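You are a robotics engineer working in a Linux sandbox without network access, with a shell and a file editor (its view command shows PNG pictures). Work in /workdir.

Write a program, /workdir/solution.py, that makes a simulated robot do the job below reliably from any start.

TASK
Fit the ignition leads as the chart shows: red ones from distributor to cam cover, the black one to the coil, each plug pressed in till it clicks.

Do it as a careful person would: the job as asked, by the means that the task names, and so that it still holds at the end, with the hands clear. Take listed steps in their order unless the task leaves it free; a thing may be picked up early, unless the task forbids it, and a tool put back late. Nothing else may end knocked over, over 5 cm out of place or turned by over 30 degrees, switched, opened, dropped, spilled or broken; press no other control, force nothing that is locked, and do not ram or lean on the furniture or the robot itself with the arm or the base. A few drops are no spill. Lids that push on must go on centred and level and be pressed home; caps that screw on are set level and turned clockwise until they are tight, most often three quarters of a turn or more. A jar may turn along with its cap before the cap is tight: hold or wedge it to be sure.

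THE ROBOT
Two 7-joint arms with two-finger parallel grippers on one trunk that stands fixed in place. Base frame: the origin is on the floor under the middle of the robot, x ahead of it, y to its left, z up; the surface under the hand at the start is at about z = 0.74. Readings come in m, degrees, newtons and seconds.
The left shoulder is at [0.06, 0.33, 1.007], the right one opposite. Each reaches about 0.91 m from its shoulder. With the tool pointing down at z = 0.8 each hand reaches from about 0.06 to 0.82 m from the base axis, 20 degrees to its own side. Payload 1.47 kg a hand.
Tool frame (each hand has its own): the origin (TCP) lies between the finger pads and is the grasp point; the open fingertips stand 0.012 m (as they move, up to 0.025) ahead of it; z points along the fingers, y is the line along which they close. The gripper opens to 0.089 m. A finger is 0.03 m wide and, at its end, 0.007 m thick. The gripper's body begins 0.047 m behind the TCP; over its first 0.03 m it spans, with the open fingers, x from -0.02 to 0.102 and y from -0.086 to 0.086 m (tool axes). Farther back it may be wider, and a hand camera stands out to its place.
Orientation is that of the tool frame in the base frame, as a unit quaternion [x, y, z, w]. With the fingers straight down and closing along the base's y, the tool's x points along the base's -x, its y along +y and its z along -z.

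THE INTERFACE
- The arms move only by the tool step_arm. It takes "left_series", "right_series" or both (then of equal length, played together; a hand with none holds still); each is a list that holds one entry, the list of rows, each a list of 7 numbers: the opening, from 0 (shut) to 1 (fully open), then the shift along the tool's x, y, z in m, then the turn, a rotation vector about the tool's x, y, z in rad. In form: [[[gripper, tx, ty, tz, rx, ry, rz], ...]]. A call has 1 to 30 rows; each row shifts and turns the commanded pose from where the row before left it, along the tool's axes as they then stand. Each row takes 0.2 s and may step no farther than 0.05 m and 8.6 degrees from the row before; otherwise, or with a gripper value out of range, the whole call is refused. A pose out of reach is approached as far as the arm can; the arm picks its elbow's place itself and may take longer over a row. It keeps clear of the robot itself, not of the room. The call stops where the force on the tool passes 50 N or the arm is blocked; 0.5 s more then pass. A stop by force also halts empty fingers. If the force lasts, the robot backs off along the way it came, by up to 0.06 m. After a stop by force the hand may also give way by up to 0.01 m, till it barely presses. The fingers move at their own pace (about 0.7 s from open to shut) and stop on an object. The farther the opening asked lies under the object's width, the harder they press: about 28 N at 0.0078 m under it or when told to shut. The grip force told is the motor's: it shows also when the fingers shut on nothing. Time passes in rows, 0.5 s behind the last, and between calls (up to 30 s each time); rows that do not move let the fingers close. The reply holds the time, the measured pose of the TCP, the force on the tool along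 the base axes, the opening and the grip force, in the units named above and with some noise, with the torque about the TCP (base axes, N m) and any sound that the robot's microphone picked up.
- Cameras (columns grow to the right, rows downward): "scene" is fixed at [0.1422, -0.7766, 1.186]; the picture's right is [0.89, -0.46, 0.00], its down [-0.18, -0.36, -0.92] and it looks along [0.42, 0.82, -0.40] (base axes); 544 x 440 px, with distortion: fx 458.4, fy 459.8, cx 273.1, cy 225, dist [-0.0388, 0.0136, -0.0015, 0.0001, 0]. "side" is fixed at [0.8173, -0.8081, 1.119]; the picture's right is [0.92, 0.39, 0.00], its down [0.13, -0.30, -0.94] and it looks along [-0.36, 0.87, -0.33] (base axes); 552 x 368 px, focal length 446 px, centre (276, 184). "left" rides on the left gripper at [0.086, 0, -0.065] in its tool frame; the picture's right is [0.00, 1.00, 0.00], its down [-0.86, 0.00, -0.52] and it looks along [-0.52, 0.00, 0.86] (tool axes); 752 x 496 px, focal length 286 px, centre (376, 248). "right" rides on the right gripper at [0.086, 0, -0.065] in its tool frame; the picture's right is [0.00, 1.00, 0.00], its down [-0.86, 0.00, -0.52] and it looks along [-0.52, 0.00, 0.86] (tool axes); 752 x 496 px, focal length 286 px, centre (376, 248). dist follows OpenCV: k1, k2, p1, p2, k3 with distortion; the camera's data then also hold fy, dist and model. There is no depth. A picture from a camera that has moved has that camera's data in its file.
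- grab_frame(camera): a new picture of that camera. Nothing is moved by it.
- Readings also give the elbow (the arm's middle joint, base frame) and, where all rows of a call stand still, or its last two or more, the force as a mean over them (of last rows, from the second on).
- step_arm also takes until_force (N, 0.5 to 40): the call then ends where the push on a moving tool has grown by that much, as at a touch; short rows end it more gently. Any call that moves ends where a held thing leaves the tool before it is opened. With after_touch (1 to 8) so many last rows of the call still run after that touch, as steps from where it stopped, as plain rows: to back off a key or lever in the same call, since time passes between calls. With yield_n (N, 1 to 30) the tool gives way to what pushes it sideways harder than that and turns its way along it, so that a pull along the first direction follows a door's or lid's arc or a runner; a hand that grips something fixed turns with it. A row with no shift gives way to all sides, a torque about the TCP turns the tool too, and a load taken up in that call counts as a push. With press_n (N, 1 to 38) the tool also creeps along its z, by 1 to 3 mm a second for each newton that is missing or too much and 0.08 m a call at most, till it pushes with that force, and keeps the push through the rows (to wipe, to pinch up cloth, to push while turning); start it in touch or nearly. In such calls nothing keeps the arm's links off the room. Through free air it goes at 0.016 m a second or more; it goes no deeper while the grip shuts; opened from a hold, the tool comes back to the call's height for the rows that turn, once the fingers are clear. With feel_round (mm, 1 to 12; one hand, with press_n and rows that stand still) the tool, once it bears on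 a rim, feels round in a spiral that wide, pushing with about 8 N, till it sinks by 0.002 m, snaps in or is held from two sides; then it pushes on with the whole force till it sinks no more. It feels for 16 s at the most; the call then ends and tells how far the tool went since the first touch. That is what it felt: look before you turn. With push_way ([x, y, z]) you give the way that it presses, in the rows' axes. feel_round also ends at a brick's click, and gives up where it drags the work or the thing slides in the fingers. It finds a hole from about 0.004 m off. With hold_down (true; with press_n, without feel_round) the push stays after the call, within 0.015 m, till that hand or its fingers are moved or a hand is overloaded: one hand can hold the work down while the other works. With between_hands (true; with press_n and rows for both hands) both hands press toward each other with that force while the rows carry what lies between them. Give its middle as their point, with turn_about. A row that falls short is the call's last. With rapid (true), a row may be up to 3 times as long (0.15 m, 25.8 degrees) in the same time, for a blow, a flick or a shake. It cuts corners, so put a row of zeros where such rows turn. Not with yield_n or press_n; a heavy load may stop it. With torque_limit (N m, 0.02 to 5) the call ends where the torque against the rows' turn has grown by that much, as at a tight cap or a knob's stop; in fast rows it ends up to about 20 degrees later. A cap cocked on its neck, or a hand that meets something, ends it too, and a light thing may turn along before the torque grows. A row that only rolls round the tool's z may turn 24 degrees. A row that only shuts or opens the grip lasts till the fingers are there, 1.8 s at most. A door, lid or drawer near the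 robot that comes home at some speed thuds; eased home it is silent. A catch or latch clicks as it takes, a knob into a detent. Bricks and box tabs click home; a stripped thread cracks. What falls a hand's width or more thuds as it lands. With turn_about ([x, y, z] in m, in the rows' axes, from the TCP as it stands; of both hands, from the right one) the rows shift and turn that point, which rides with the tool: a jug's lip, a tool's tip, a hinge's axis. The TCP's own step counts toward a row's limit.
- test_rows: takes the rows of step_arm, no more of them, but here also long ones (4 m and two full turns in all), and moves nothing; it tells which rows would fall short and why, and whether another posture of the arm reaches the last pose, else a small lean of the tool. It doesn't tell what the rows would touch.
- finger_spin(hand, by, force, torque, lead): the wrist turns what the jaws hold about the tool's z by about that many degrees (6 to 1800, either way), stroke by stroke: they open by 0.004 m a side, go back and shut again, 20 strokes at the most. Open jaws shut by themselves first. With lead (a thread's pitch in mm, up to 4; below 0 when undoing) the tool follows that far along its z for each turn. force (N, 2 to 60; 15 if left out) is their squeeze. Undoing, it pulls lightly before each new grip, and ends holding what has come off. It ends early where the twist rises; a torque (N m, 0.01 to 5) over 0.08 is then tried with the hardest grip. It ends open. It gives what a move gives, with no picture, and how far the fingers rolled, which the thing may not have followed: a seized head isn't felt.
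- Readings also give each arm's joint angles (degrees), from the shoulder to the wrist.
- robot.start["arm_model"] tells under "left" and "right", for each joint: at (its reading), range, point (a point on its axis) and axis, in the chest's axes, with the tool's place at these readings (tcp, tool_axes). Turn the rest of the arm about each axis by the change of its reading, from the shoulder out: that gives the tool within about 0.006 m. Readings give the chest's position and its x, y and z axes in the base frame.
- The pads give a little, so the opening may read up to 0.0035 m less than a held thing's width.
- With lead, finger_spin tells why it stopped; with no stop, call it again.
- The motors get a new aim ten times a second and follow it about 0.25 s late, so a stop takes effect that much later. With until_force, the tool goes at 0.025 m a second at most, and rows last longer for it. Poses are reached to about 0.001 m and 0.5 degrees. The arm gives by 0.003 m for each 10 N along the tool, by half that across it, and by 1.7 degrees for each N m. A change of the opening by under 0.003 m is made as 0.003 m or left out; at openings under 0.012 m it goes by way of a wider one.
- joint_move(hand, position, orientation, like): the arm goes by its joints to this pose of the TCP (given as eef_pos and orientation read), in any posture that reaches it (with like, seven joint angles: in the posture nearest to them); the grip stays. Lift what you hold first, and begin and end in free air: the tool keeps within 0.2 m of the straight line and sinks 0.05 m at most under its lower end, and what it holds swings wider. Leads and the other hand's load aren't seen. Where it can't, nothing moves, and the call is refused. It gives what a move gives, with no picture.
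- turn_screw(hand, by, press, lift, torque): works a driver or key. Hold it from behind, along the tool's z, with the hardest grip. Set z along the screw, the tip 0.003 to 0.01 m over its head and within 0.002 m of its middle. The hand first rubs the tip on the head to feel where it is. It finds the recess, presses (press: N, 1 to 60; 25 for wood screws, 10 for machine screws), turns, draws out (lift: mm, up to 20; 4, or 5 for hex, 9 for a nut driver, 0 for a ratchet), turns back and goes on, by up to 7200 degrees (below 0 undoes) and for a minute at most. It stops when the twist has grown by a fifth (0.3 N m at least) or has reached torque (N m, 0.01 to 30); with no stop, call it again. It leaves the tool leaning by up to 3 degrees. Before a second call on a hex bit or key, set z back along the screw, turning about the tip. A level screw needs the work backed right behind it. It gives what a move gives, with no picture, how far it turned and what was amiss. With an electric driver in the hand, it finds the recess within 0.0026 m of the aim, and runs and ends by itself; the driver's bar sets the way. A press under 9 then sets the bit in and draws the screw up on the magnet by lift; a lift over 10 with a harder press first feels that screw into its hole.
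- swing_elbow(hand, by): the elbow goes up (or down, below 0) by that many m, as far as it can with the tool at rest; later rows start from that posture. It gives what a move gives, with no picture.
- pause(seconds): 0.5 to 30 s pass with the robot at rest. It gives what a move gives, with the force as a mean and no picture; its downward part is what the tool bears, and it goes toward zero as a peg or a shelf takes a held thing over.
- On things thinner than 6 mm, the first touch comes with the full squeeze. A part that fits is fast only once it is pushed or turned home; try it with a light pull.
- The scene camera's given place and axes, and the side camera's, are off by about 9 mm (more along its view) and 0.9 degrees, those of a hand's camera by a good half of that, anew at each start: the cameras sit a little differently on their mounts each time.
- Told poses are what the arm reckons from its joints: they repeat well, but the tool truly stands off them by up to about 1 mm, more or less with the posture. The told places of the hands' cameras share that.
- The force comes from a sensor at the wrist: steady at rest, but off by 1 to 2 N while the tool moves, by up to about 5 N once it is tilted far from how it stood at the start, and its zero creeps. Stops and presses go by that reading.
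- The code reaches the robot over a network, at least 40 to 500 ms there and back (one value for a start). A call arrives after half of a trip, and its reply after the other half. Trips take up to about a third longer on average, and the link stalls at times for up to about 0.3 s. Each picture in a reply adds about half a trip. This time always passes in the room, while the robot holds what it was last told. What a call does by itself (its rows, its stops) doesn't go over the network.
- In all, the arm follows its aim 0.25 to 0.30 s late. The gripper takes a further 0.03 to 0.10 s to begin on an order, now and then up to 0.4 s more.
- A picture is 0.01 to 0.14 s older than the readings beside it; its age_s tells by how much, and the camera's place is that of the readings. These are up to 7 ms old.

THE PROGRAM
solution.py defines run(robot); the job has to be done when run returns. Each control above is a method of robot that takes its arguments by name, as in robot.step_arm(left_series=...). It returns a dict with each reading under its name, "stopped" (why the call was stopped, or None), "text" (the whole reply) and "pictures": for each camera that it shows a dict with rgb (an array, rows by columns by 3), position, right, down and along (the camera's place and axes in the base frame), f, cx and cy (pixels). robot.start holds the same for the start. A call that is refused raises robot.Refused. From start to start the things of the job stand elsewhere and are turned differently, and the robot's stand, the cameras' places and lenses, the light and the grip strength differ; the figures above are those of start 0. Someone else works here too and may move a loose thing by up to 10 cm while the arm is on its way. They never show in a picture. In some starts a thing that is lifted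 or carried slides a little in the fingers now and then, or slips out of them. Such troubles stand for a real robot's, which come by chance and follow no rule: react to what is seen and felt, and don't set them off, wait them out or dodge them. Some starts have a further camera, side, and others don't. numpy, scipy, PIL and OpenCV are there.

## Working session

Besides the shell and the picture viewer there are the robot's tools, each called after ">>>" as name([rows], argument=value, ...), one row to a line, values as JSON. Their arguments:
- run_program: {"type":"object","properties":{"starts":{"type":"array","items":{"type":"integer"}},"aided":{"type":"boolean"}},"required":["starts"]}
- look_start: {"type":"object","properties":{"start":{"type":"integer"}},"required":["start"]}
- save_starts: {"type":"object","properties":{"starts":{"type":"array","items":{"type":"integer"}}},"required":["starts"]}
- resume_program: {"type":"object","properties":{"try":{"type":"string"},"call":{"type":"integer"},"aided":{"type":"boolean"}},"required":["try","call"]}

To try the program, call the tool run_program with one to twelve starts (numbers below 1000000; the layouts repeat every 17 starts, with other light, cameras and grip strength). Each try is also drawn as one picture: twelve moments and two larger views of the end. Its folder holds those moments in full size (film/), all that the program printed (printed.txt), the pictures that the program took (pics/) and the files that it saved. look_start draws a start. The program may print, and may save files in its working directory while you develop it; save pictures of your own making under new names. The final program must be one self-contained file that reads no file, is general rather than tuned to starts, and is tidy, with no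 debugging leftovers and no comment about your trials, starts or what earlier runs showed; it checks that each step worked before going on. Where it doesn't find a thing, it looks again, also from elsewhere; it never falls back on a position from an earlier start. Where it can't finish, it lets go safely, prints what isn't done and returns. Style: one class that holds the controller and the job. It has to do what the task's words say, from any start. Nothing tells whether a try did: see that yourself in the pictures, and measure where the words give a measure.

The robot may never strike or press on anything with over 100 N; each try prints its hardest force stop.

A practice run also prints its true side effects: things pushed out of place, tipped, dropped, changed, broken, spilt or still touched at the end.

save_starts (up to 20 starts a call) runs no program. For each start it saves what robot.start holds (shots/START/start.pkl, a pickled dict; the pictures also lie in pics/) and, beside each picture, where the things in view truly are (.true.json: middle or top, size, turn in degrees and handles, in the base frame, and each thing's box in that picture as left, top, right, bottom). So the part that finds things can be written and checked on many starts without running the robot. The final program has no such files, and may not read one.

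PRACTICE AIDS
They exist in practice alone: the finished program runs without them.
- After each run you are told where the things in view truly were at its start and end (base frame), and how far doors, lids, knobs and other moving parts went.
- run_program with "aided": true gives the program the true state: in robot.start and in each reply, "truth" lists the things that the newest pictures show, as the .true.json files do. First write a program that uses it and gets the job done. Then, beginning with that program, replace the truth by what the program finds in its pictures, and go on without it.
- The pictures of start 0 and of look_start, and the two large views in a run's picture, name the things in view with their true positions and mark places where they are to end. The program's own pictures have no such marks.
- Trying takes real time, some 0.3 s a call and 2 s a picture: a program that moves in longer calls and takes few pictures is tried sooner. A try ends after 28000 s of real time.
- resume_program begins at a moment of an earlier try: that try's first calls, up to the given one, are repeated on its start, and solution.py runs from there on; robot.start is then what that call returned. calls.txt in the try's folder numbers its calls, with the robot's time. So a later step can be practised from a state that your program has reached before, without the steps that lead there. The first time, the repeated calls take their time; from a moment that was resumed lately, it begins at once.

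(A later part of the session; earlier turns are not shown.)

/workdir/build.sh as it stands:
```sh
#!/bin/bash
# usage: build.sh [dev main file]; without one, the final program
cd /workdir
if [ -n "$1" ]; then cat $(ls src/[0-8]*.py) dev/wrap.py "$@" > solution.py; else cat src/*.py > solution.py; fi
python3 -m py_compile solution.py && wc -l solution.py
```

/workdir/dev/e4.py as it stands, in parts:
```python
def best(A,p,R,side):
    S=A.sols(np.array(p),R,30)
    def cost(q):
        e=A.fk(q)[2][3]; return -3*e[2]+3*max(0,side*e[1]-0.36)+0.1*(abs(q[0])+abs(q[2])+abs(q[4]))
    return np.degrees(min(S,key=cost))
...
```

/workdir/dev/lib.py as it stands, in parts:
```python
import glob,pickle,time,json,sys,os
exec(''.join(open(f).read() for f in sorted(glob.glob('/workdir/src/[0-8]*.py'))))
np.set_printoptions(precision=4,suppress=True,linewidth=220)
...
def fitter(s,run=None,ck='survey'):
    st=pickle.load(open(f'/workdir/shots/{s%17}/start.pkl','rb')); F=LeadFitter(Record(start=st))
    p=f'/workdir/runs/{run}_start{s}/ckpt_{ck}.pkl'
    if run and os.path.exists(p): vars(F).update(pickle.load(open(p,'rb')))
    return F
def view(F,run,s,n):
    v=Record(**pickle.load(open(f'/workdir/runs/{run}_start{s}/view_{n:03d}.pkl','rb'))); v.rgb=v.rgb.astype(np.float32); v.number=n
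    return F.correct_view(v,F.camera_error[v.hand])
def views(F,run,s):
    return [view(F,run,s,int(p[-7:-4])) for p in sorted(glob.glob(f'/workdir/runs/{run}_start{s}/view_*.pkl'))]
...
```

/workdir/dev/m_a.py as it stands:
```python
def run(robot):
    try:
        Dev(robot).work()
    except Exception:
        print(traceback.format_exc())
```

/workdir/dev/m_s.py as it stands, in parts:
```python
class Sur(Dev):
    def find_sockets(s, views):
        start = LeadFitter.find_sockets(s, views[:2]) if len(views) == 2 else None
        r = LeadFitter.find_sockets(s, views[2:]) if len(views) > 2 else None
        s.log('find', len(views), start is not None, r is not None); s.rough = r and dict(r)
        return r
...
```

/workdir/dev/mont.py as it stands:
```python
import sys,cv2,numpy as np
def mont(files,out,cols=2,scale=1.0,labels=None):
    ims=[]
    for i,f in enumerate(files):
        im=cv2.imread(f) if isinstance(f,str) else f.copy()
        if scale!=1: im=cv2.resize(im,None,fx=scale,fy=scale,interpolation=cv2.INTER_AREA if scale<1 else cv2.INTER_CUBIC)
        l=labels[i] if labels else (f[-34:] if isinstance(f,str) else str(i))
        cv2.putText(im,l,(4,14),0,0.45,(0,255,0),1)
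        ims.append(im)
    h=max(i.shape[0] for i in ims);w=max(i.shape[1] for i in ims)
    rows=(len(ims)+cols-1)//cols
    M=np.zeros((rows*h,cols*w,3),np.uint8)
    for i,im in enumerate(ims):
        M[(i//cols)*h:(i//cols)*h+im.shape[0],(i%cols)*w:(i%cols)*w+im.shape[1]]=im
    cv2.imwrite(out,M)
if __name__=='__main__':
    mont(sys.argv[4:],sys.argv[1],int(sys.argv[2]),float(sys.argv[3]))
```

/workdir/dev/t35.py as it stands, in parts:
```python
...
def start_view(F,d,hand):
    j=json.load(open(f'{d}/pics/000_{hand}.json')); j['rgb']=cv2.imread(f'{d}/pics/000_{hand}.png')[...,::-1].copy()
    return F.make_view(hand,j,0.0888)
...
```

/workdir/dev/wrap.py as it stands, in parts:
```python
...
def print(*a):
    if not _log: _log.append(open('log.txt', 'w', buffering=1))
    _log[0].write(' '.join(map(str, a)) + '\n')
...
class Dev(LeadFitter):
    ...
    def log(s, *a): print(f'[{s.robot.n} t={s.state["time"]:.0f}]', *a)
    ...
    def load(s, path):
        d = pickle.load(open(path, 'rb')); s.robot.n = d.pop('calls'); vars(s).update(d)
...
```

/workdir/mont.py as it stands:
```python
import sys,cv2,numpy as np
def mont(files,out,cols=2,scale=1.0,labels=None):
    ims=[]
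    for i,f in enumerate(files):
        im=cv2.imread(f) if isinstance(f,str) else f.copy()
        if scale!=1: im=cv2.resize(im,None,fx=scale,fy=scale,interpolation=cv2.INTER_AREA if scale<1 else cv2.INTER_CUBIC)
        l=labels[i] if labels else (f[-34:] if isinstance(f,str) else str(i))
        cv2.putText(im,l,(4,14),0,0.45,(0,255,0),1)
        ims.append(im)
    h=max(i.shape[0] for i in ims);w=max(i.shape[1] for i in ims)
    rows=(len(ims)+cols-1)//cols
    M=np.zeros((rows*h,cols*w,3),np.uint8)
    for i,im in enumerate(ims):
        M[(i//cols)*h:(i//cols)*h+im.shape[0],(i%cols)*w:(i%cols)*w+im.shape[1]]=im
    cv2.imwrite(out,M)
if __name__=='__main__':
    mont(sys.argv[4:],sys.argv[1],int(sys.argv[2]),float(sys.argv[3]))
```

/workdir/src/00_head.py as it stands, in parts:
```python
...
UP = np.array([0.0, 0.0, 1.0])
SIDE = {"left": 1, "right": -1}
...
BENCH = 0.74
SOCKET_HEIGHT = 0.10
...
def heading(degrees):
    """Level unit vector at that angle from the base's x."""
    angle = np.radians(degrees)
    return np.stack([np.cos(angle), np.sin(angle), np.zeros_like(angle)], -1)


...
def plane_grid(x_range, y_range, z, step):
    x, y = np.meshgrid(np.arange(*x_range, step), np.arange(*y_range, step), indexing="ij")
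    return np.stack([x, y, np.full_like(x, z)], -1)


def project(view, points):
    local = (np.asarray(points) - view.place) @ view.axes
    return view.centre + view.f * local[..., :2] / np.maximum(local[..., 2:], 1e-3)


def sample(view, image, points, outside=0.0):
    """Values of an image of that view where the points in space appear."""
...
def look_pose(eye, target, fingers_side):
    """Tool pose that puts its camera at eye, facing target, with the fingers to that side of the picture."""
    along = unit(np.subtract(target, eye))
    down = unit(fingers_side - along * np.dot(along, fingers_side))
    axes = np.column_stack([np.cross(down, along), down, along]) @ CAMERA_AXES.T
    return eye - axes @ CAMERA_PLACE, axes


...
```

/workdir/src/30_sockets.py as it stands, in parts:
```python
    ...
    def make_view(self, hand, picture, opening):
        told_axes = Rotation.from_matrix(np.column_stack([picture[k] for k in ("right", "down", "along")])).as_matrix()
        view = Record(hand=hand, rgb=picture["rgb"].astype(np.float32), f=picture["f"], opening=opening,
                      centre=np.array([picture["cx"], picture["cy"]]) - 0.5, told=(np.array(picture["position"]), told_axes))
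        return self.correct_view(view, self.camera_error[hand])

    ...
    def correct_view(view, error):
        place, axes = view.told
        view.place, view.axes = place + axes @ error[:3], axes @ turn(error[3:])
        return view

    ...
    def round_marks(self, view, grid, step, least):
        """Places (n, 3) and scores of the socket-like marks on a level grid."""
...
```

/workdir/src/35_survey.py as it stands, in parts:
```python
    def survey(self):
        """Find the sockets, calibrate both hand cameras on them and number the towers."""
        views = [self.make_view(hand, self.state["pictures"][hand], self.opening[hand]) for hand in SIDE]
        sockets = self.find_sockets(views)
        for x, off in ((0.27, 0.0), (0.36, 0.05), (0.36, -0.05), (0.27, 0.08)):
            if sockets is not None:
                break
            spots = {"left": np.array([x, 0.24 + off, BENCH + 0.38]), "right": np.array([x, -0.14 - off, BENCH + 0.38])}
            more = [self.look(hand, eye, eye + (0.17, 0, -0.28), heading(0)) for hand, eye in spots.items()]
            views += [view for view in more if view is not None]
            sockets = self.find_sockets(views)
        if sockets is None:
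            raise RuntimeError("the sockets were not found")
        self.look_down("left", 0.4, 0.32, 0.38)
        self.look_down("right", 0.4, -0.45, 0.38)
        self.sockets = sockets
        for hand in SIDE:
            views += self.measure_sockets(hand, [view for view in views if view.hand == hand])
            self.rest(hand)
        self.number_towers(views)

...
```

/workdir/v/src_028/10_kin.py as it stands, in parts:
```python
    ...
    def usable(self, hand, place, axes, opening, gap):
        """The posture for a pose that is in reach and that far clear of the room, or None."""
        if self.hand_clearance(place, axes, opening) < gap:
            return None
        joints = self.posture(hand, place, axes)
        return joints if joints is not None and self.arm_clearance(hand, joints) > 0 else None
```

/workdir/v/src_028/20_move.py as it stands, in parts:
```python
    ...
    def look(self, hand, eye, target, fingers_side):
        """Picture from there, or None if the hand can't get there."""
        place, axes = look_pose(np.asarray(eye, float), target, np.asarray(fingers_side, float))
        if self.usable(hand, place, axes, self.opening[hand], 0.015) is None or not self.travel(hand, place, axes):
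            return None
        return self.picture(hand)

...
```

>>> run_program(starts=[1523,1549,1535,1544,1540,1545,1539,1543], aided=true)

```text
start 1523: the program ran to its end; ended at 55 s after 28 calls; force stops 0; side effects: none; picture: runs/029_start1523/film.png
truly, at the start (base frame, m): red ignition lead middle [0.398, 0.098, 0.744]; red plug middle [0.404, 0.401, 0.748], turned -5.0 degrees; red plug middle [0.392, -0.205, 0.748], turned -4.0 degrees; red ignition lead middle [0.469, 0.065, 0.744]; red plug middle [0.468, 0.368, 0.748], turned -6.0 degrees; red plug middle [0.469, -0.238, 0.748], turned -3.0 degrees; red ignition lead middle [0.547, 0.038, 0.744]; red plug middle [0.565, 0.34, 0.748], turned -178.0 degrees; red plug middle [0.527, -0.264, 0.748], turned -11.0 degrees; red ignition lead middle [0.611, 0.061, 0.744]; red plug middle [0.606, 0.363, 0.748], turned -1.0 degrees; red plug middle [0.608, -0.242, 0.748], turned -179.0 degrees; black ignition lead middle [0.579, -0.043, 0.744]; black plug middle [0.571, 0.13, 0.748], turned -172.0 degrees; black plug middle [0.571, -0.216, 0.748], turned -23.0 degrees
truly, at the end (base frame, m): red ignition lead middle [0.398, 0.098, 0.744]; red plug middle [0.404, 0.401, 0.748], turned -5.0 degrees; red plug middle [0.392, -0.205, 0.748], turned -4.0 degrees; red ignition lead middle [0.469, 0.065, 0.744]; red plug middle [0.468, 0.368, 0.748], turned -6.0 degrees; red plug middle [0.469, -0.238, 0.748], turned -3.0 degrees; red ignition lead middle [0.547, 0.038, 0.744]; red plug middle [0.565, 0.34, 0.748], turned -178.0 degrees; red plug middle [0.527, -0.264, 0.748], turned -11.0 degrees; red ignition lead middle [0.611, 0.061, 0.744]; red plug middle [0.606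, 0.363, 0.748], turned -1.0 degrees; red plug middle [0.608, -0.242, 0.748], turned -179.0 degrees; black ignition lead middle [0.579, -0.043, 0.744]; black plug middle [0.571, 0.13, 0.748], turned -172.0 degrees; black plug middle [0.571, -0.216, 0.748], turned -23.0 degrees

start 1549: the program ran to its end; ended at 54 s after 28 calls; force stops 0; side effects: none; picture: runs/029_start1549/film.png
truly, at the start (base frame, m): red ignition lead middle [0.634, -0.002, 0.749]; red plug middle [0.78, 0.258, 0.753], turned -104.0 degrees; red plug middle [0.576, -0.29, 0.748], turned -174.0 degrees; red ignition lead middle [0.55, 0.135, 0.744]; red plug middle [0.555, 0.436, 0.748], turned -173.0 degrees; red plug middle [0.521, -0.166, 0.748], turned 177.0 degrees; red ignition lead middle [0.738, -0.083, 0.749]; red plug middle [0.735, 0.215, 0.749], turned 6.0 degrees; red plug middle [0.809, -0.375, 0.749], turned -142.0 degrees; red ignition lead middle [0.694, 0.143, 0.744]; red plug middle [0.711, 0.442, 0.748], turned -174.0 degrees; red plug middle [0.663, -0.157, 0.748], turned -179.0 degrees; black ignition lead middle [0.76, -0.033, 0.745]; black plug middle [0.725, 0.136, 0.748], turned -168.0 degrees; black plug middle [0.799, -0.202, 0.748], turned 10.0 degrees
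truly, at the end (base frame, m): red ignition lead middle [0.634, -0.002, 0.749]; red plug middle [0.78, 0.258, 0.753], turned -104.0 degrees; red plug middle [0.576, -0.29, 0.748], turned -174.0 degrees; red ignition lead middle [0.55, 0.135, 0.744]; red plug middle [0.555, 0.436, 0.748], turned -173.0 degrees; red plug middle [0.521, -0.166, 0.748], turned 177.0 degrees; red ignition lead middle [0.738, -0.083, 0.749]; red plug middle [0.735, 0.215, 0.749], turned 6.0 degrees; red plug middle [0.809, -0.375, 0.749], turned -142.0 degrees; red ignition lead middle [0.694, 0.143, 0.744]; red plug middle [0.711, 0.442, 0.748], turned -174.0 degrees; red plug middle [0.663, -0.157, 0.748], turned -179.0 degrees; black ignition lead middle [0.76, -0.033, 0.745]; black plug middle [0.725, 0.136, 0.748], turned -168.0 degrees; black plug middle [0.799, -0.202, 0.748], turned 10.0 degrees; ignition chart middle [0.899, 0.104, 0.904], turned -78.0 degrees

start 1535: the program ran to its end; ended at 51 s after 28 calls; force stops 0; side effects: none; picture: runs/029_start1535/film.png
truly, at the start (base frame, m): red ignition lead middle [0.563, 0.075, 0.744]; red plug middle [0.556, 0.378, 0.748], turned -2.0 degrees; red plug middle [0.57, -0.228, 0.748], turned -1.0 degrees; red ignition lead middle [0.657, -0.069, 0.748]; red plug middle [0.698, 0.229, 0.748], turned 171.0 degrees; red plug middle [0.61, -0.368, 0.748], turned 175.0 degrees; red ignition lead middle [0.671, -0.036, 0.744]; red plug middle [0.628, 0.263, 0.748], turned 0.0 degrees; red plug middle [0.727, -0.334, 0.748], turned 6.0 degrees; red ignition lead middle [0.686, 0.115, 0.747]; red plug middle [0.684, 0.414, 0.748], turned 11.0 degrees; red plug middle [0.656, -0.185, 0.748], turned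 -175.0 degrees; black ignition lead middle [0.739, -0.072, 0.744]; black plug middle [0.714, 0.099, 0.748], turned -146.0 degrees; black plug middle [0.765, -0.243, 0.748], turned -156.0 degrees
truly, at the end (base frame, m): red ignition lead middle [0.563, 0.075, 0.744]; red plug middle [0.556, 0.378, 0.748], turned -2.0 degrees; red plug middle [0.57, -0.228, 0.748], turned -1.0 degrees; red ignition lead middle [0.657, -0.069, 0.748]; red plug middle [0.698, 0.229, 0.748], turned 171.0 degrees; red plug middle [0.61, -0.368, 0.748], turned 175.0 degrees; red ignition lead middle [0.671, -0.036, 0.744]; red plug middle [0.628, 0.263, 0.748], turned 0.0 degrees; red plug middle [0.727, -0.334, 0.748], turned 6.0 degrees; red ignition lead middle [0.686, 0.115, 0.747]; red plug middle [0.684, 0.414, 0.748], turned 11.0 degrees; red plug middle [0.656, -0.185, 0.748], turned -175.0 degrees; black ignition lead middle [0.739, -0.072, 0.744]; black plug middle [0.714, 0.099, 0.748], turned -146.0 degrees; black plug middle [0.765, -0.243, 0.748], turned -156.0 degrees; ignition chart middle [0.857, 0.102, 0.904], turned -84.0 degrees

start 1544: the program ran to its end; ended at 60 s after 28 calls; force stops 0; side effects: none; picture: runs/029_start1544/film.png
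truly, at the start (base frame, m): red ignition lead middle [0.457, -0.073, 0.744]; red plug middle [0.42, 0.227, 0.748], turned 5.0 degrees; red plug middle [0.493, -0.374, 0.748], turned -168.0 degrees; red ignition lead middle [0.399, 0.096, 0.744]; red plug middle [0.386, 0.399, 0.748], turned -172.0 degrees; red plug middle [0.403, -0.207, 0.748], turned -178.0 degrees; red ignition lead middle [0.597, -0.066, 0.744]; red plug middle [0.56, 0.232, 0.748], turned 14.0 degrees; red plug middle [0.589, -0.367, 0.748], turned 177.0 degrees; red ignition lead middle [0.558, 0.079, 0.75]; red plug middle [0.508, 0.375, 0.748], turned 178.0 degrees; red plug middle [0.65, -0.209, 0.749], turned -31.0 degrees; black ignition lead middle [0.534, -0.119, 0.749]; black plug middle [0.645, 0.013, 0.749], turned -40.0 degrees; black plug middle [0.41, -0.239, 0.748], turned 132.0 degrees; ignition chart middle [0.741, 0.055, 0.904], turned -96.0 degrees
truly, at the end (base frame, m): red ignition lead middle [0.457, -0.073, 0.744]; red plug middle [0.42, 0.227, 0.748], turned 5.0 degrees; red plug middle [0.493, -0.374, 0.748], turned -168.0 degrees; red ignition lead middle [0.399, 0.096, 0.744]; red plug middle [0.386, 0.399, 0.748], turned -172.0 degrees; red plug middle [0.403, -0.207, 0.748], turned -178.0 degrees; red ignition lead middle [0.597, -0.066, 0.744]; red plug middle [0.56, 0.232, 0.748], turned 14.0 degrees; red plug middle [0.589, -0.367, 0.748], turned 177.0 degrees; red ignition lead middle [0.558, 0.079, 0.75]; red plug middle [0.508, 0.375, 0.748], turned 178.0 degrees; red plug middle [0.65, -0.209, 0.749], turned -31.0 degrees; black ignition lead middle [0.534, -0.119, 0.749]; black plug middle [0.645, 0.013, 0.749], turned -40.0 degrees; black plug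 middle [0.41, -0.239, 0.748], turned 132.0 degrees; ignition chart middle [0.741, 0.055, 0.904], turned -96.0 degrees

start 1540: the program ran to its end; ended at 58 s after 28 calls; force stops 0; side effects: none; picture: runs/029_start1540/film.png
truly, at the start (base frame, m): red ignition lead middle [0.398, 0.098, 0.744]; red plug middle [0.404, 0.401, 0.748], turned -5.0 degrees; red plug middle [0.392, -0.205, 0.748], turned -4.0 degrees; red ignition lead middle [0.469, 0.065, 0.744]; red plug middle [0.468, 0.368, 0.748], turned -6.0 degrees; red plug middle [0.469, -0.238, 0.748], turned -3.0 degrees; red ignition lead middle [0.547, 0.038, 0.744]; red plug middle [0.565, 0.34, 0.748], turned -178.0 degrees; red plug middle [0.527, -0.264, 0.748], turned -11.0 degrees; red ignition lead middle [0.611, 0.061, 0.744]; red plug middle [0.606, 0.363, 0.748], turned -1.0 degrees; red plug middle [0.608, -0.242, 0.748], turned -179.0 degrees; black ignition lead middle [0.579, -0.043, 0.744]; black plug middle [0.571, 0.13, 0.748], turned -172.0 degrees; black plug middle [0.571, -0.216, 0.748], turned -23.0 degrees; ignition chart middle [0.773, 0.076, 0.904], turned -100.0 degrees
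truly, at the end (base frame, m): red ignition lead middle [0.398, 0.098, 0.744]; red plug middle [0.404, 0.401, 0.748], turned -5.0 degrees; red plug middle [0.392, -0.205, 0.748], turned -4.0 degrees; red ignition lead middle [0.469, 0.065, 0.744]; red plug middle [0.468, 0.368, 0.748], turned -6.0 degrees; red plug middle [0.469, -0.238, 0.748], turned -3.0 degrees; red ignition lead middle [0.547, 0.038, 0.744]; red plug middle [0.565, 0.34, 0.748], turned -178.0 degrees; red plug middle [0.527, -0.264, 0.748], turned -11.0 degrees; red ignition lead middle [0.611, 0.061, 0.744]; red plug middle [0.606, 0.363, 0.748], turned -1.0 degrees; red plug middle [0.608, -0.242, 0.748], turned -179.0 degrees; black ignition lead middle [0.579, -0.043, 0.744]; black plug middle [0.571, 0.13, 0.748], turned -172.0 degrees; black plug middle [0.571, -0.216, 0.748], turned -23.0 degrees

start 1545: the program ran to its end; ended at 63 s after 28 calls; force stops 0; side effects: none; picture: runs/029_start1545/film.png
truly, at the start (base frame, m): red ignition lead middle [0.529, 0.112, 0.744]; red plug middle [0.535, 0.414, 0.748], turned 4.0 degrees; red plug middle [0.504, -0.19, 0.748], turned 174.0 degrees; red ignition lead middle [0.497, 0.183, 0.744]; red plug middle [0.519, 0.485, 0.748], turned 166.0 degrees; red plug middle [0.486, -0.12, 0.748], turned -1.0 degrees; red ignition lead middle [0.686, -0.005, 0.744]; red plug middle [0.637, 0.293, 0.748], turned 8.0 degrees; red plug middle [0.719, -0.306, 0.748], turned -173.0 degrees; red ignition lead middle [0.604, 0.065, 0.744]; red plug middle [0.628, 0.367, 0.748], turned -170.0 degrees; red plug middle [0.58, -0.237, 0.748], turned -146.0 degrees; black ignition lead middle [0.669, 0.047, 0.748];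 black plug middle [0.696, 0.218, 0.748], turned -14.0 degrees; black plug middle [0.648, -0.125, 0.748], turned 177.0 degrees
truly, at the end (base frame, m): red ignition lead middle [0.529, 0.112, 0.744]; red plug middle [0.535, 0.414, 0.748], turned 4.0 degrees; red plug middle [0.504, -0.19, 0.748], turned 174.0 degrees; red ignition lead middle [0.497, 0.183, 0.744]; red plug middle [0.519, 0.485, 0.748], turned 166.0 degrees; red plug middle [0.486, -0.12, 0.748], turned -1.0 degrees; red ignition lead middle [0.686, -0.005, 0.744]; red plug middle [0.637, 0.293, 0.748], turned 8.0 degrees; red plug middle [0.719, -0.306, 0.748], turned -173.0 degrees; red ignition lead middle [0.604, 0.065, 0.744]; red plug middle [0.628, 0.367, 0.748], turned -170.0 degrees; red plug middle [0.58, -0.237, 0.748], turned -146.0 degrees; black ignition lead middle [0.669, 0.047, 0.748]; black plug middle [0.696, 0.218, 0.748], turned -14.0 degrees; black plug middle [0.648, -0.125, 0.748], turned 177.0 degrees; ignition chart middle [0.84, -0.038, 0.904], turned -76.0 degrees

start 1539: the program ran to its end; ended at 56 s after 28 calls; force stops 0; side effects: none; picture: runs/029_start1539/film.png
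truly, at the start (base frame, m): red ignition lead middle [0.558, -0.031, 0.744]; red plug middle [0.545, 0.269, 0.748], turned -168.0 degrees; red plug middle [0.524, -0.331, 0.748], turned 167.0 degrees; red ignition lead middle [0.603, 0.166, 0.744]; red plug middle [0.588, 0.468, 0.748], turned -4.0 degrees; red plug middle [0.616, -0.137, 0.748], turned -1.0 degrees; red ignition lead middle [0.711, -0.021, 0.744]; red plug middle [0.746, 0.28, 0.748], turned -163.0 degrees; red plug middle [0.676, -0.322, 0.748], turned -14.0 degrees; red ignition lead middle [0.667, 0.151, 0.744]; red plug middle [0.662, 0.454, 0.748], turned -169.0 degrees; red plug middle [0.671, -0.152, 0.748], turned -136.0 degrees; black ignition lead middle [0.746, -0.098, 0.744]; black plug middle [0.761, 0.074, 0.748], turned -175.0 degrees; black plug middle [0.733, -0.271, 0.748], turned -159.0 degrees
truly, at the end (base frame, m): red ignition lead middle [0.558, -0.031, 0.744]; red plug middle [0.545, 0.269, 0.748], turned -168.0 degrees; red plug middle [0.524, -0.331, 0.748], turned 167.0 degrees; red ignition lead middle [0.603, 0.166, 0.744]; red plug middle [0.588, 0.468, 0.748], turned -4.0 degrees; red plug middle [0.616, -0.137, 0.748], turned -1.0 degrees; red ignition lead middle [0.711, -0.021, 0.744]; red plug middle [0.746, 0.28, 0.748], turned -163.0 degrees; red plug middle [0.676, -0.322, 0.748], turned -14.0 degrees; red ignition lead middle [0.667, 0.151, 0.744]; red plug middle [0.662, 0.454, 0.748], turned -169.0 degrees; red plug middle [0.671, -0.152, 0.748], turned -136.0 degrees; black ignition lead middle [0.746, -0.098, 0.744]; black plug middle [0.761, 0.074, 0.748], turned -175.0 degrees; black plug middle [0.733, -0.271, 0.748], turned -159.0 degrees

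start 1543: the program ran to its end; ended at 48 s after 28 calls; force stops 0; side effects: none; picture: runs/029_start1543/film.png
truly, at the start (base frame, m): red ignition lead middle [0.481, -0.011, 0.745]; red plug middle [0.464, 0.291, 0.749], turned -89.0 degrees; red plug middle [0.522, -0.311, 0.749], turned -72.0 degrees; red ignition lead middle [0.501, 0.084, 0.744]; red plug middle [0.483, 0.387, 0.748], turned -178.0 degrees; red plug middle [0.518, -0.218, 0.748], turned 3.0 degrees; red ignition lead middle [0.472, 0.189, 0.748]; red plug middle [0.471, 0.489, 0.748], turned -178.0 degrees; red plug middle [0.425, -0.108, 0.748], turned -16.0 degrees; red ignition lead middle [0.625, 0.021, 0.744]; red plug middle [0.582, 0.321, 0.748], turned -172.0 degrees; red plug middle [0.678, -0.277, 0.748], turned 6.0 degrees; black ignition lead middle [0.634, 0.025, 0.748]; black plug middle [0.616, 0.196, 0.748], turned 8.0 degrees; black plug middle [0.633, -0.148, 0.749], turned -177.0 degrees; ignition chart middle [0.736, 0.194, 0.904], turned -90.0 degrees
truly, at the end (base frame, m): red ignition lead middle [0.481, -0.011, 0.745]; red plug middle [0.464, 0.291, 0.749], turned -89.0 degrees; red plug middle [0.522, -0.311, 0.749], turned -72.0 degrees; red ignition lead middle [0.501, 0.084, 0.744]; red plug middle [0.483, 0.387, 0.748], turned -178.0 degrees; red plug middle [0.518, -0.218, 0.748], turned 3.0 degrees; red ignition lead middle [0.472, 0.189, 0.748]; red plug middle [0.471, 0.489, 0.748], turned -178.0 degrees; red plug middle [0.425, -0.108, 0.748], turned -16.0 degrees; red ignition lead middle [0.625, 0.021, 0.744]; red plug middle [0.582, 0.321, 0.748], turned -172.0 degrees; red plug middle [0.678, -0.277, 0.748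], turned 6.0 degrees; black ignition lead middle [0.634, 0.025, 0.748]; black plug middle [0.616, 0.196, 0.748], turned 8.0 degrees; black plug middle [0.633, -0.148, 0.749], turned -177.0 degrees; ignition chart middle [0.736, 0.194, 0.904], turned -90.0 degrees
```

```bash
cd /workdir && for d in runs/029_*; do echo $d $(grep "find\|RESULT\|Error\|NEAR\|False" $d/log.txt | sed "s/'//g; s/, /,/g" | cut -c1-200); done
```

```text
runs/029_start1523 [0 t=0] find 2 False False [4 t=9] find 4 False True RESULT {coil: [0.1,-140.1],S1: [7.5,396.4],T1: [-21.9,21.9],T4: [21.9,-21.9]} [ 0.3203 -0.0048 0.84 ] rough 7 [14,0]
runs/029_start1535 [0 t=0] find 2 True False [4 t=4] find 4 False True RESULT {coil: [-0.1,-140.5],S1: [8.0,396.2],T1: [-22.0,22.0],T4: [22.0,-22.0]} [ 0.4705 -0.1047 0.8401] rough 6 [1,8]
runs/029_start1539 [0 t=0] find 2 False False [4 t=5] find 4 False False [6 t=7] find 5 False True RESULT {coil: [-0.0,-140.5],S1: [8.1,394.2],T1: [-22.0,22.0],T4: [22.0,-22.0]} [ 0.4701 -0.0542 0.84 ] rough 6 [-4,4]
runs/029_start1540 [0 t=0] find 2 False False [4 t=5] find 4 False True RESULT {coil: [0.4,-140.2],S1: [9.1,394.5],T1: [-22.0,21.9],T4: [22.0,-21.9]} [ 0.319 -0.005 0.84 ] rough 8 [9,-1]
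runs/029_start1543 [0 t=0] find 2 True False [4 t=4] find 4 False True RESULT {coil: [0.7,-140.3],S1: [8.0,394.5],T1: [-22.0,21.8],T4: [22.1,-21.8]} [ 0.3701 -0.0542 0.8401] rough 7 [4,-4]
runs/029_start1544 [0 t=0] find 2 True False [4 t=5] find 4 False True RESULT {coil: [0.1,-140.0],S1: [6.8,395.7],T1: [-21.9,21.9],T4: [21.9,-21.9]} [ 0.3205 -0.105 0.8401] rough 9 [13,3]
runs/029_start1545 [0 t=0] find 2 True False [4 t=10] find 4 False True RESULT {coil: [0.5,-140.0],S1: [9.8,394.0],T1: [-22.0,21.8],T4: [22.0,-21.8]} [ 0.419 -0.0548 0.84 ] rough 6 [-2,-5]
runs/029_start1549 [0 t=0] find 2 True False [4 t=4] find 4 False True RESULT {coil: [-0.3,-140.1],S1: [7.2,392.6],T1: [-21.9,22.0],T4: [21.9,-22.0]} [ 0.4697 -0.0539 0.84 ] rough 7 [-6,14]
```

```bash
cd /workdir && python3 mont.py /tmp/m.png 3 0.7 runs/029_start1539/pics/000_left.png runs/029_start1539/pics/000_right.png runs/029_start1539/view_001.png runs/029_start1539/view_002.png runs/029_start1539/view_003.png runs/029_start1540/pics/000_left.png; python3 - <<'EOF'
exec(open('/workdir/dev/lib.py').read())
F=fitter(0)
for x in (0.27,0.3,0.33,0.36):
  for z in (0.38,0.34):
    r=[]
    for hand,y in (('left',0.19),('left',0.24),('left',0.32),('right',-0.09),('right',-0.14),('right',-0.22)):
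        eye=np.array([x,y,BENCH+z]); r.append([int(F.usable(hand,*look_pose(eye,eye+(a,0,-0.28),heading(0)),0.089,0.015) is not None) for a in (0.17,0.24)])
    print(x,z,r)
EOF
```

```text
0.27 0.38 [[1, 1], [1, 1], [0, 0], [1, 1], [1, 1], [1, 1]]
0.27 0.34 [[1, 1], [1, 1], [0, 0], [1, 1], [1, 1], [1, 1]]
0.3 0.38 [[1, 1], [1, 1], [0, 0], [1, 1], [1, 1], [1, 1]]
0.3 0.34 [[1, 1], [1, 1], [0, 0], [1, 1], [1, 1], [1, 1]]
0.33 0.38 [[1, 1], [0, 1], [0, 0], [1, 1], [1, 1], [1, 1]]
0.33 0.34 [[1, 1], [0, 1], [0, 0], [1, 1], [1, 1], [1, 1]]
0.36 0.38 [[1, 1], [0, 0], [0, 0], [1, 1], [1, 1], [1, 1]]
0.36 0.34 [[1, 1], [0, 1], [0, 0], [1, 1], [1, 1], [1, 1]]
```

View /tmp/m.png

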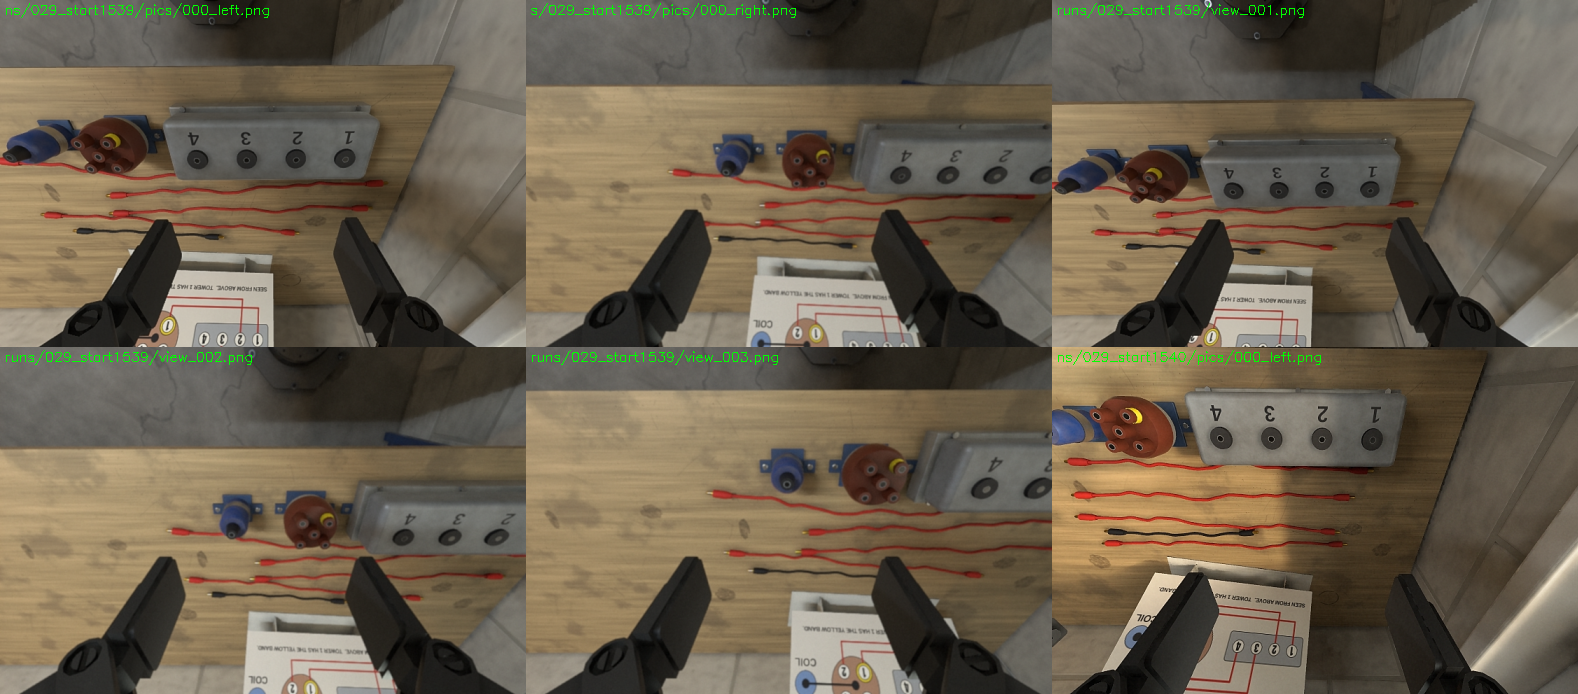

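```bash
cd /workdir && cat > dev/t38.py <<'EOF'
src=open('/workdir/dev/lib.py').read()
exec(src.replace("open(f).read()","open(f).read().replace('        towers, cover = best[','        self.best=best; self.marks=marks\\n        towers, cover = best[').replace('        if towers is None or cover is None:\\n            return None\\n','        if towers is None: return None\\n').replace('if best[\"coil\"][1] is None:','if best[\"coil\"][1] is None or cover is None:')"))
def start_view(F,d,hand):
    j=json.load(open(f'{d}/pics/000_{hand}.json')); j['rgb']=cv2.imread(f'{d}/pics/000_{hand}.png')[...,::-1].copy()
    return F.make_view(hand,j,0.0888)
import collections; cnt=collections.Counter()
for d in sorted(glob.glob('runs/02[02789]_start*')):
    s=int(d.split('start')[1]); F=fitter(s); r=F.find_sockets([start_view(F,d,h) for h in SIDE])
    cnt[r is not None]+=1
    if r is None: print(s,s%17,{k:(round(float(v[0]),2) if v[1] is not None else None) for k,v in F.best.items()})
print(cnt)
EOF
python3 dev/t38.py
```

```text
1022 2 {'towers': 4.49, 'cover': None, 'coil': 0.87}
1028 8 {'towers': None, 'cover': 3.38, 'coil': None}
1032 12 {'towers': 4.31, 'cover': 3.35, 'coil': None}
1039 2 {'towers': 4.52, 'cover': None, 'coil': 0.88}
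1039 2 {'towers': 4.52, 'cover': None, 'coil': 0.88}
1515 2 {'towers': None, 'cover': None, 'coil': None}
1515 2 {'towers': None, 'cover': None, 'coil': None}
1523 10 {'towers': 4.23, 'cover': None, 'coil': 0.81}
1532 2 {'towers': 4.32, 'cover': None, 'coil': 0.83}
1523 10 {'towers': 4.23, 'cover': None, 'coil': 0.81}
1539 9 {'towers': 4.4, 'cover': 3.31, 'coil': None}
1540 10 {'towers': 4.53, 'cover': 3.35, 'coil': None}
Counter({True: 44, False: 12})
```

```bash
cd /workdir && cat > dev/t39.py <<'EOF'
exec(open('/workdir/dev/lib.py').read())
def start_view(F,d,hand):
    j=json.load(open(f'{d}/pics/000_{hand}.json')); j['rgb']=cv2.imread(f'{d}/pics/000_{hand}.png')[...,::-1].copy()
    return F.make_view(hand,j,0.0888)
ims=[]
for d in sorted(glob.glob('runs/029_start*')):
    s=int(d.split('start')[1]); F=fitter(s,'029'); coil=F.sockets['coil']; err=dict(F.camera_error); F.camera_error={h:np.zeros(6) for h in SIDE}
    vs=[start_view(F,d,'right')]+[v for v in views(F,'029',s) if v.hand=='right']; out=[]; row=[]
    for v in vs:
        grid=plane_grid((coil[0]-0.03,coil[0]+0.03),(coil[1]-0.03,coil[1]+0.03),0.84,0.001)
        pix=project(F.correct_view(v,err['right']),coil); F.correct_view(v,np.zeros(6))
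        pl,sc=F.round_marks(v,grid,0.001,0.3)
        if not len(pl): out.append('-'); continue
        k=np.linalg.norm(project(v,pl)-pix,axis=1).argmin(); place=pl[k]
        def blueness(below, radius):
            rgb = sample(v, v.rgb, place - below * UP + heading(np.arange(0, 360, 15)) * radius) + 4
            return np.log(rgb[:, 2] / rgb[:, 0])
        can, tip, wood = blueness(0.03, 0.019), blueness(0.0, 0.007), blueness(SOCKET_HEIGHT, 0.08)
        out.append(f"{np.linalg.norm(v.place-coil):.2f}:{sc[k]:.2f}/{np.percentile(can,35)-np.median(wood):.2f}/{np.median(can)-np.median(tip):.2f}")
    print(s,*out)
EOF
python3 dev/t39.py
```

```text
1523 0.32:0.81/0.76/0.32 0.28:0.84/0.80/0.37 0.42:0.64/0.52/0.17 0.28:0.77/0.69/0.35 0.19:0.74/0.76/0.35 0.19:0.73/0.66/0.28 0.22:0.80/0.70/0.26
1535 0.39:0.78/0.79/0.41 0.36:0.82/0.78/0.43 0.35:0.91/0.37/0.02 0.28:0.77/0.74/0.42 0.19:0.92/0.77/0.35 0.19:0.88/0.66/0.37 0.22:0.88/0.72/0.25
1539 0.36:0.67/0.75/0.40 0.35:0.62/0.77/0.47 0.30:0.81/0.80/0.38 0.39:0.92/0.60/0.25 0.28:0.80/0.62/0.33 0.19:0.84/0.74/0.34 0.20:0.81/0.51/0.33 0.23:0.94/0.62/0.18
1540 - 0.28:0.94/0.78/0.34 0.42:0.87/0.57/0.22 0.28:0.84/0.75/0.40 0.19:0.79/0.77/0.34 0.19:0.72/0.72/0.37 0.23:0.94/0.80/0.32
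1543 0.33:0.84/0.79/0.38 0.30:0.81/0.79/0.40 0.38:0.91/0.63/0.23 0.28:0.86/0.65/0.38 0.19:0.90/0.75/0.31 0.19:0.79/0.50/0.36 0.23:0.95/0.62/0.21
1544 0.30:0.89/0.75/0.34 0.30:0.87/0.75/0.33 0.36:0.78/0.68/0.26 0.28:0.82/0.67/0.37 0.19:0.94/0.75/0.32 0.20:0.75/0.54/0.29 0.23:0.97/0.63/0.20
1545 0.51:0.94/0.45/0.14 0.32:0.89/0.88/0.43 0.38:0.97/0.56/0.15 0.28:0.62/0.81/0.51 0.19:0.80/0.83/0.36 0.19:0.86/0.80/0.40 0.23:0.90/0.78/0.30
1549 0.36:0.75/0.82/0.42 0.35:0.84/0.78/0.40 0.39:0.96/0.46/0.15 0.28:0.77/0.81/0.40 0.19:0.90/0.80/0.35 0.20:0.90/0.78/0.28 0.23:0.92/0.81/0.17
```

```bash
cd /workdir && python3 - <<'EOF'
p='src/35_survey.py'; s=open(p).read()
old=s[s.index('        for x, off in ((0.27, 0.0)'):s.index('            views += [view for view in more')]
new='''        for x, height in ((0.27, 0.38), (0.36, 0.34), (0.29, 0.29), (0.41, 0.29), (0.34, 0.26)):
            if sockets is not None:
                break
            eyes = {"left": np.array([x, 0.2, BENCH + height]), "right": np.array([x, -0.14, BENCH + height])}
            more = [self.look(hand, eye, eye + (0.2, 0, -0.28), heading(0)) for hand, eye in eyes.items()]
'''
s=s.replace(old,new); open(p,'w').write(s)
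EOF
cat > dev/t40.py <<'EOF'
exec(open('/workdir/dev/lib.py').read())
F=fitter(0)
print([[int(F.usable(h,*look_pose(e,e+(0.2,0,-0.28),heading(0)),0.089,0.015) is not None) for h,e in (('left',np.array([x,0.2,BENCH+z])),('right',np.array([x,-0.14,BENCH+z])))] for x,z in ((0.27, 0.38), (0.36, 0.34), (0.29, 0.29), (0.41, 0.29), (0.34, 0.26))])
print(look_pose(np.array([0.41,0.2,BENCH+0.26]),np.array([0.61,0.2,BENCH-0.02]),heading(0)))
R=[]
for p in sorted(glob.glob('runs/0[12][789]_start*/ckpt_survey.pkl')):
    run,s=p.split('/')[1].split('_start'); s=int(s)
    if run<'019': continue
    F=fitter(s,run); vs=[view(F,run,s,n) for n in range(1,20) if os.path.exists(f'runs/{run}_start{s}/view_{n:03d}.pkl')]
    vs=[v for v in vs if 'measure_sockets' in v.caller]
    for name,c in F.sockets.items():
        sc=[]
        for v in vs:
            if (name[0]=='S')!=(v.hand=='left'): continue
            pl,k=F.round_marks(v,plane_grid((c[0]-0.012,c[0]+0.012),(c[1]-0.012,c[1]+0.012),c[2],0.0005),0.0005,0.3)
            near=np.linalg.norm(pl-c,axis=1)<0.003
            sc.append(round(float(k[near].max()),2) if near.any() else 0)
        R.append((sorted(sc)[-2],s,name,sc))
R.sort(); print(len(R)); [print(r) for r in R[:10]]
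EOF
python3 dev/t40.py
```

```text
[[1, 1], [1, 1], [1, 1], [1, 1], [1, 1]]
(array([0.5009, 0.2   , 0.942 ]), array([[-0.9969,  0.    ,  0.0791],
       [ 0.    ,  1.    ,  0.    ],
       [-0.0791,  0.    , -0.9969]]))
430
(0.83, 1510, 'S4', [0.94, 0.83, 0.83])
(0.89, 67, 'coil', [0.89, 0.95, 0.86, 0.86])
(0.9, 1521, 'S1', [0.9, 0.9, 0.88])
(0.9, 1544, 'S1', [0.9, 0.92, 0.85])
(0.91, 51, 'T1', [0.95, 0.79, 0.91, 0.91])
(0.91, 52, 'S1', [0.91, 0.9, 0.91, 0.96])
(0.91, 66, 'S3', [0.91, 0.9, 0.94, 0.91])
(0.91, 75, 'S1', [0.93, 0.91, 0.91, 0.87])
(0.91, 1500, 'coil', [0.88, 0.97, 0.87, 0.91])
(0.91, 1508, 'coil', [0.77, 0.91, 0.9, 0.95])
```

```bash
cd /workdir && ./build.sh dev/m_a.py && rm -rf v/src_030 && cp -r src v/src_030 && awk 'length>128' src/*.py; df -h /workdir | tail -1
```

```text
1627 solution.py
/dev/vda        252G   27G   55G  33% /
```

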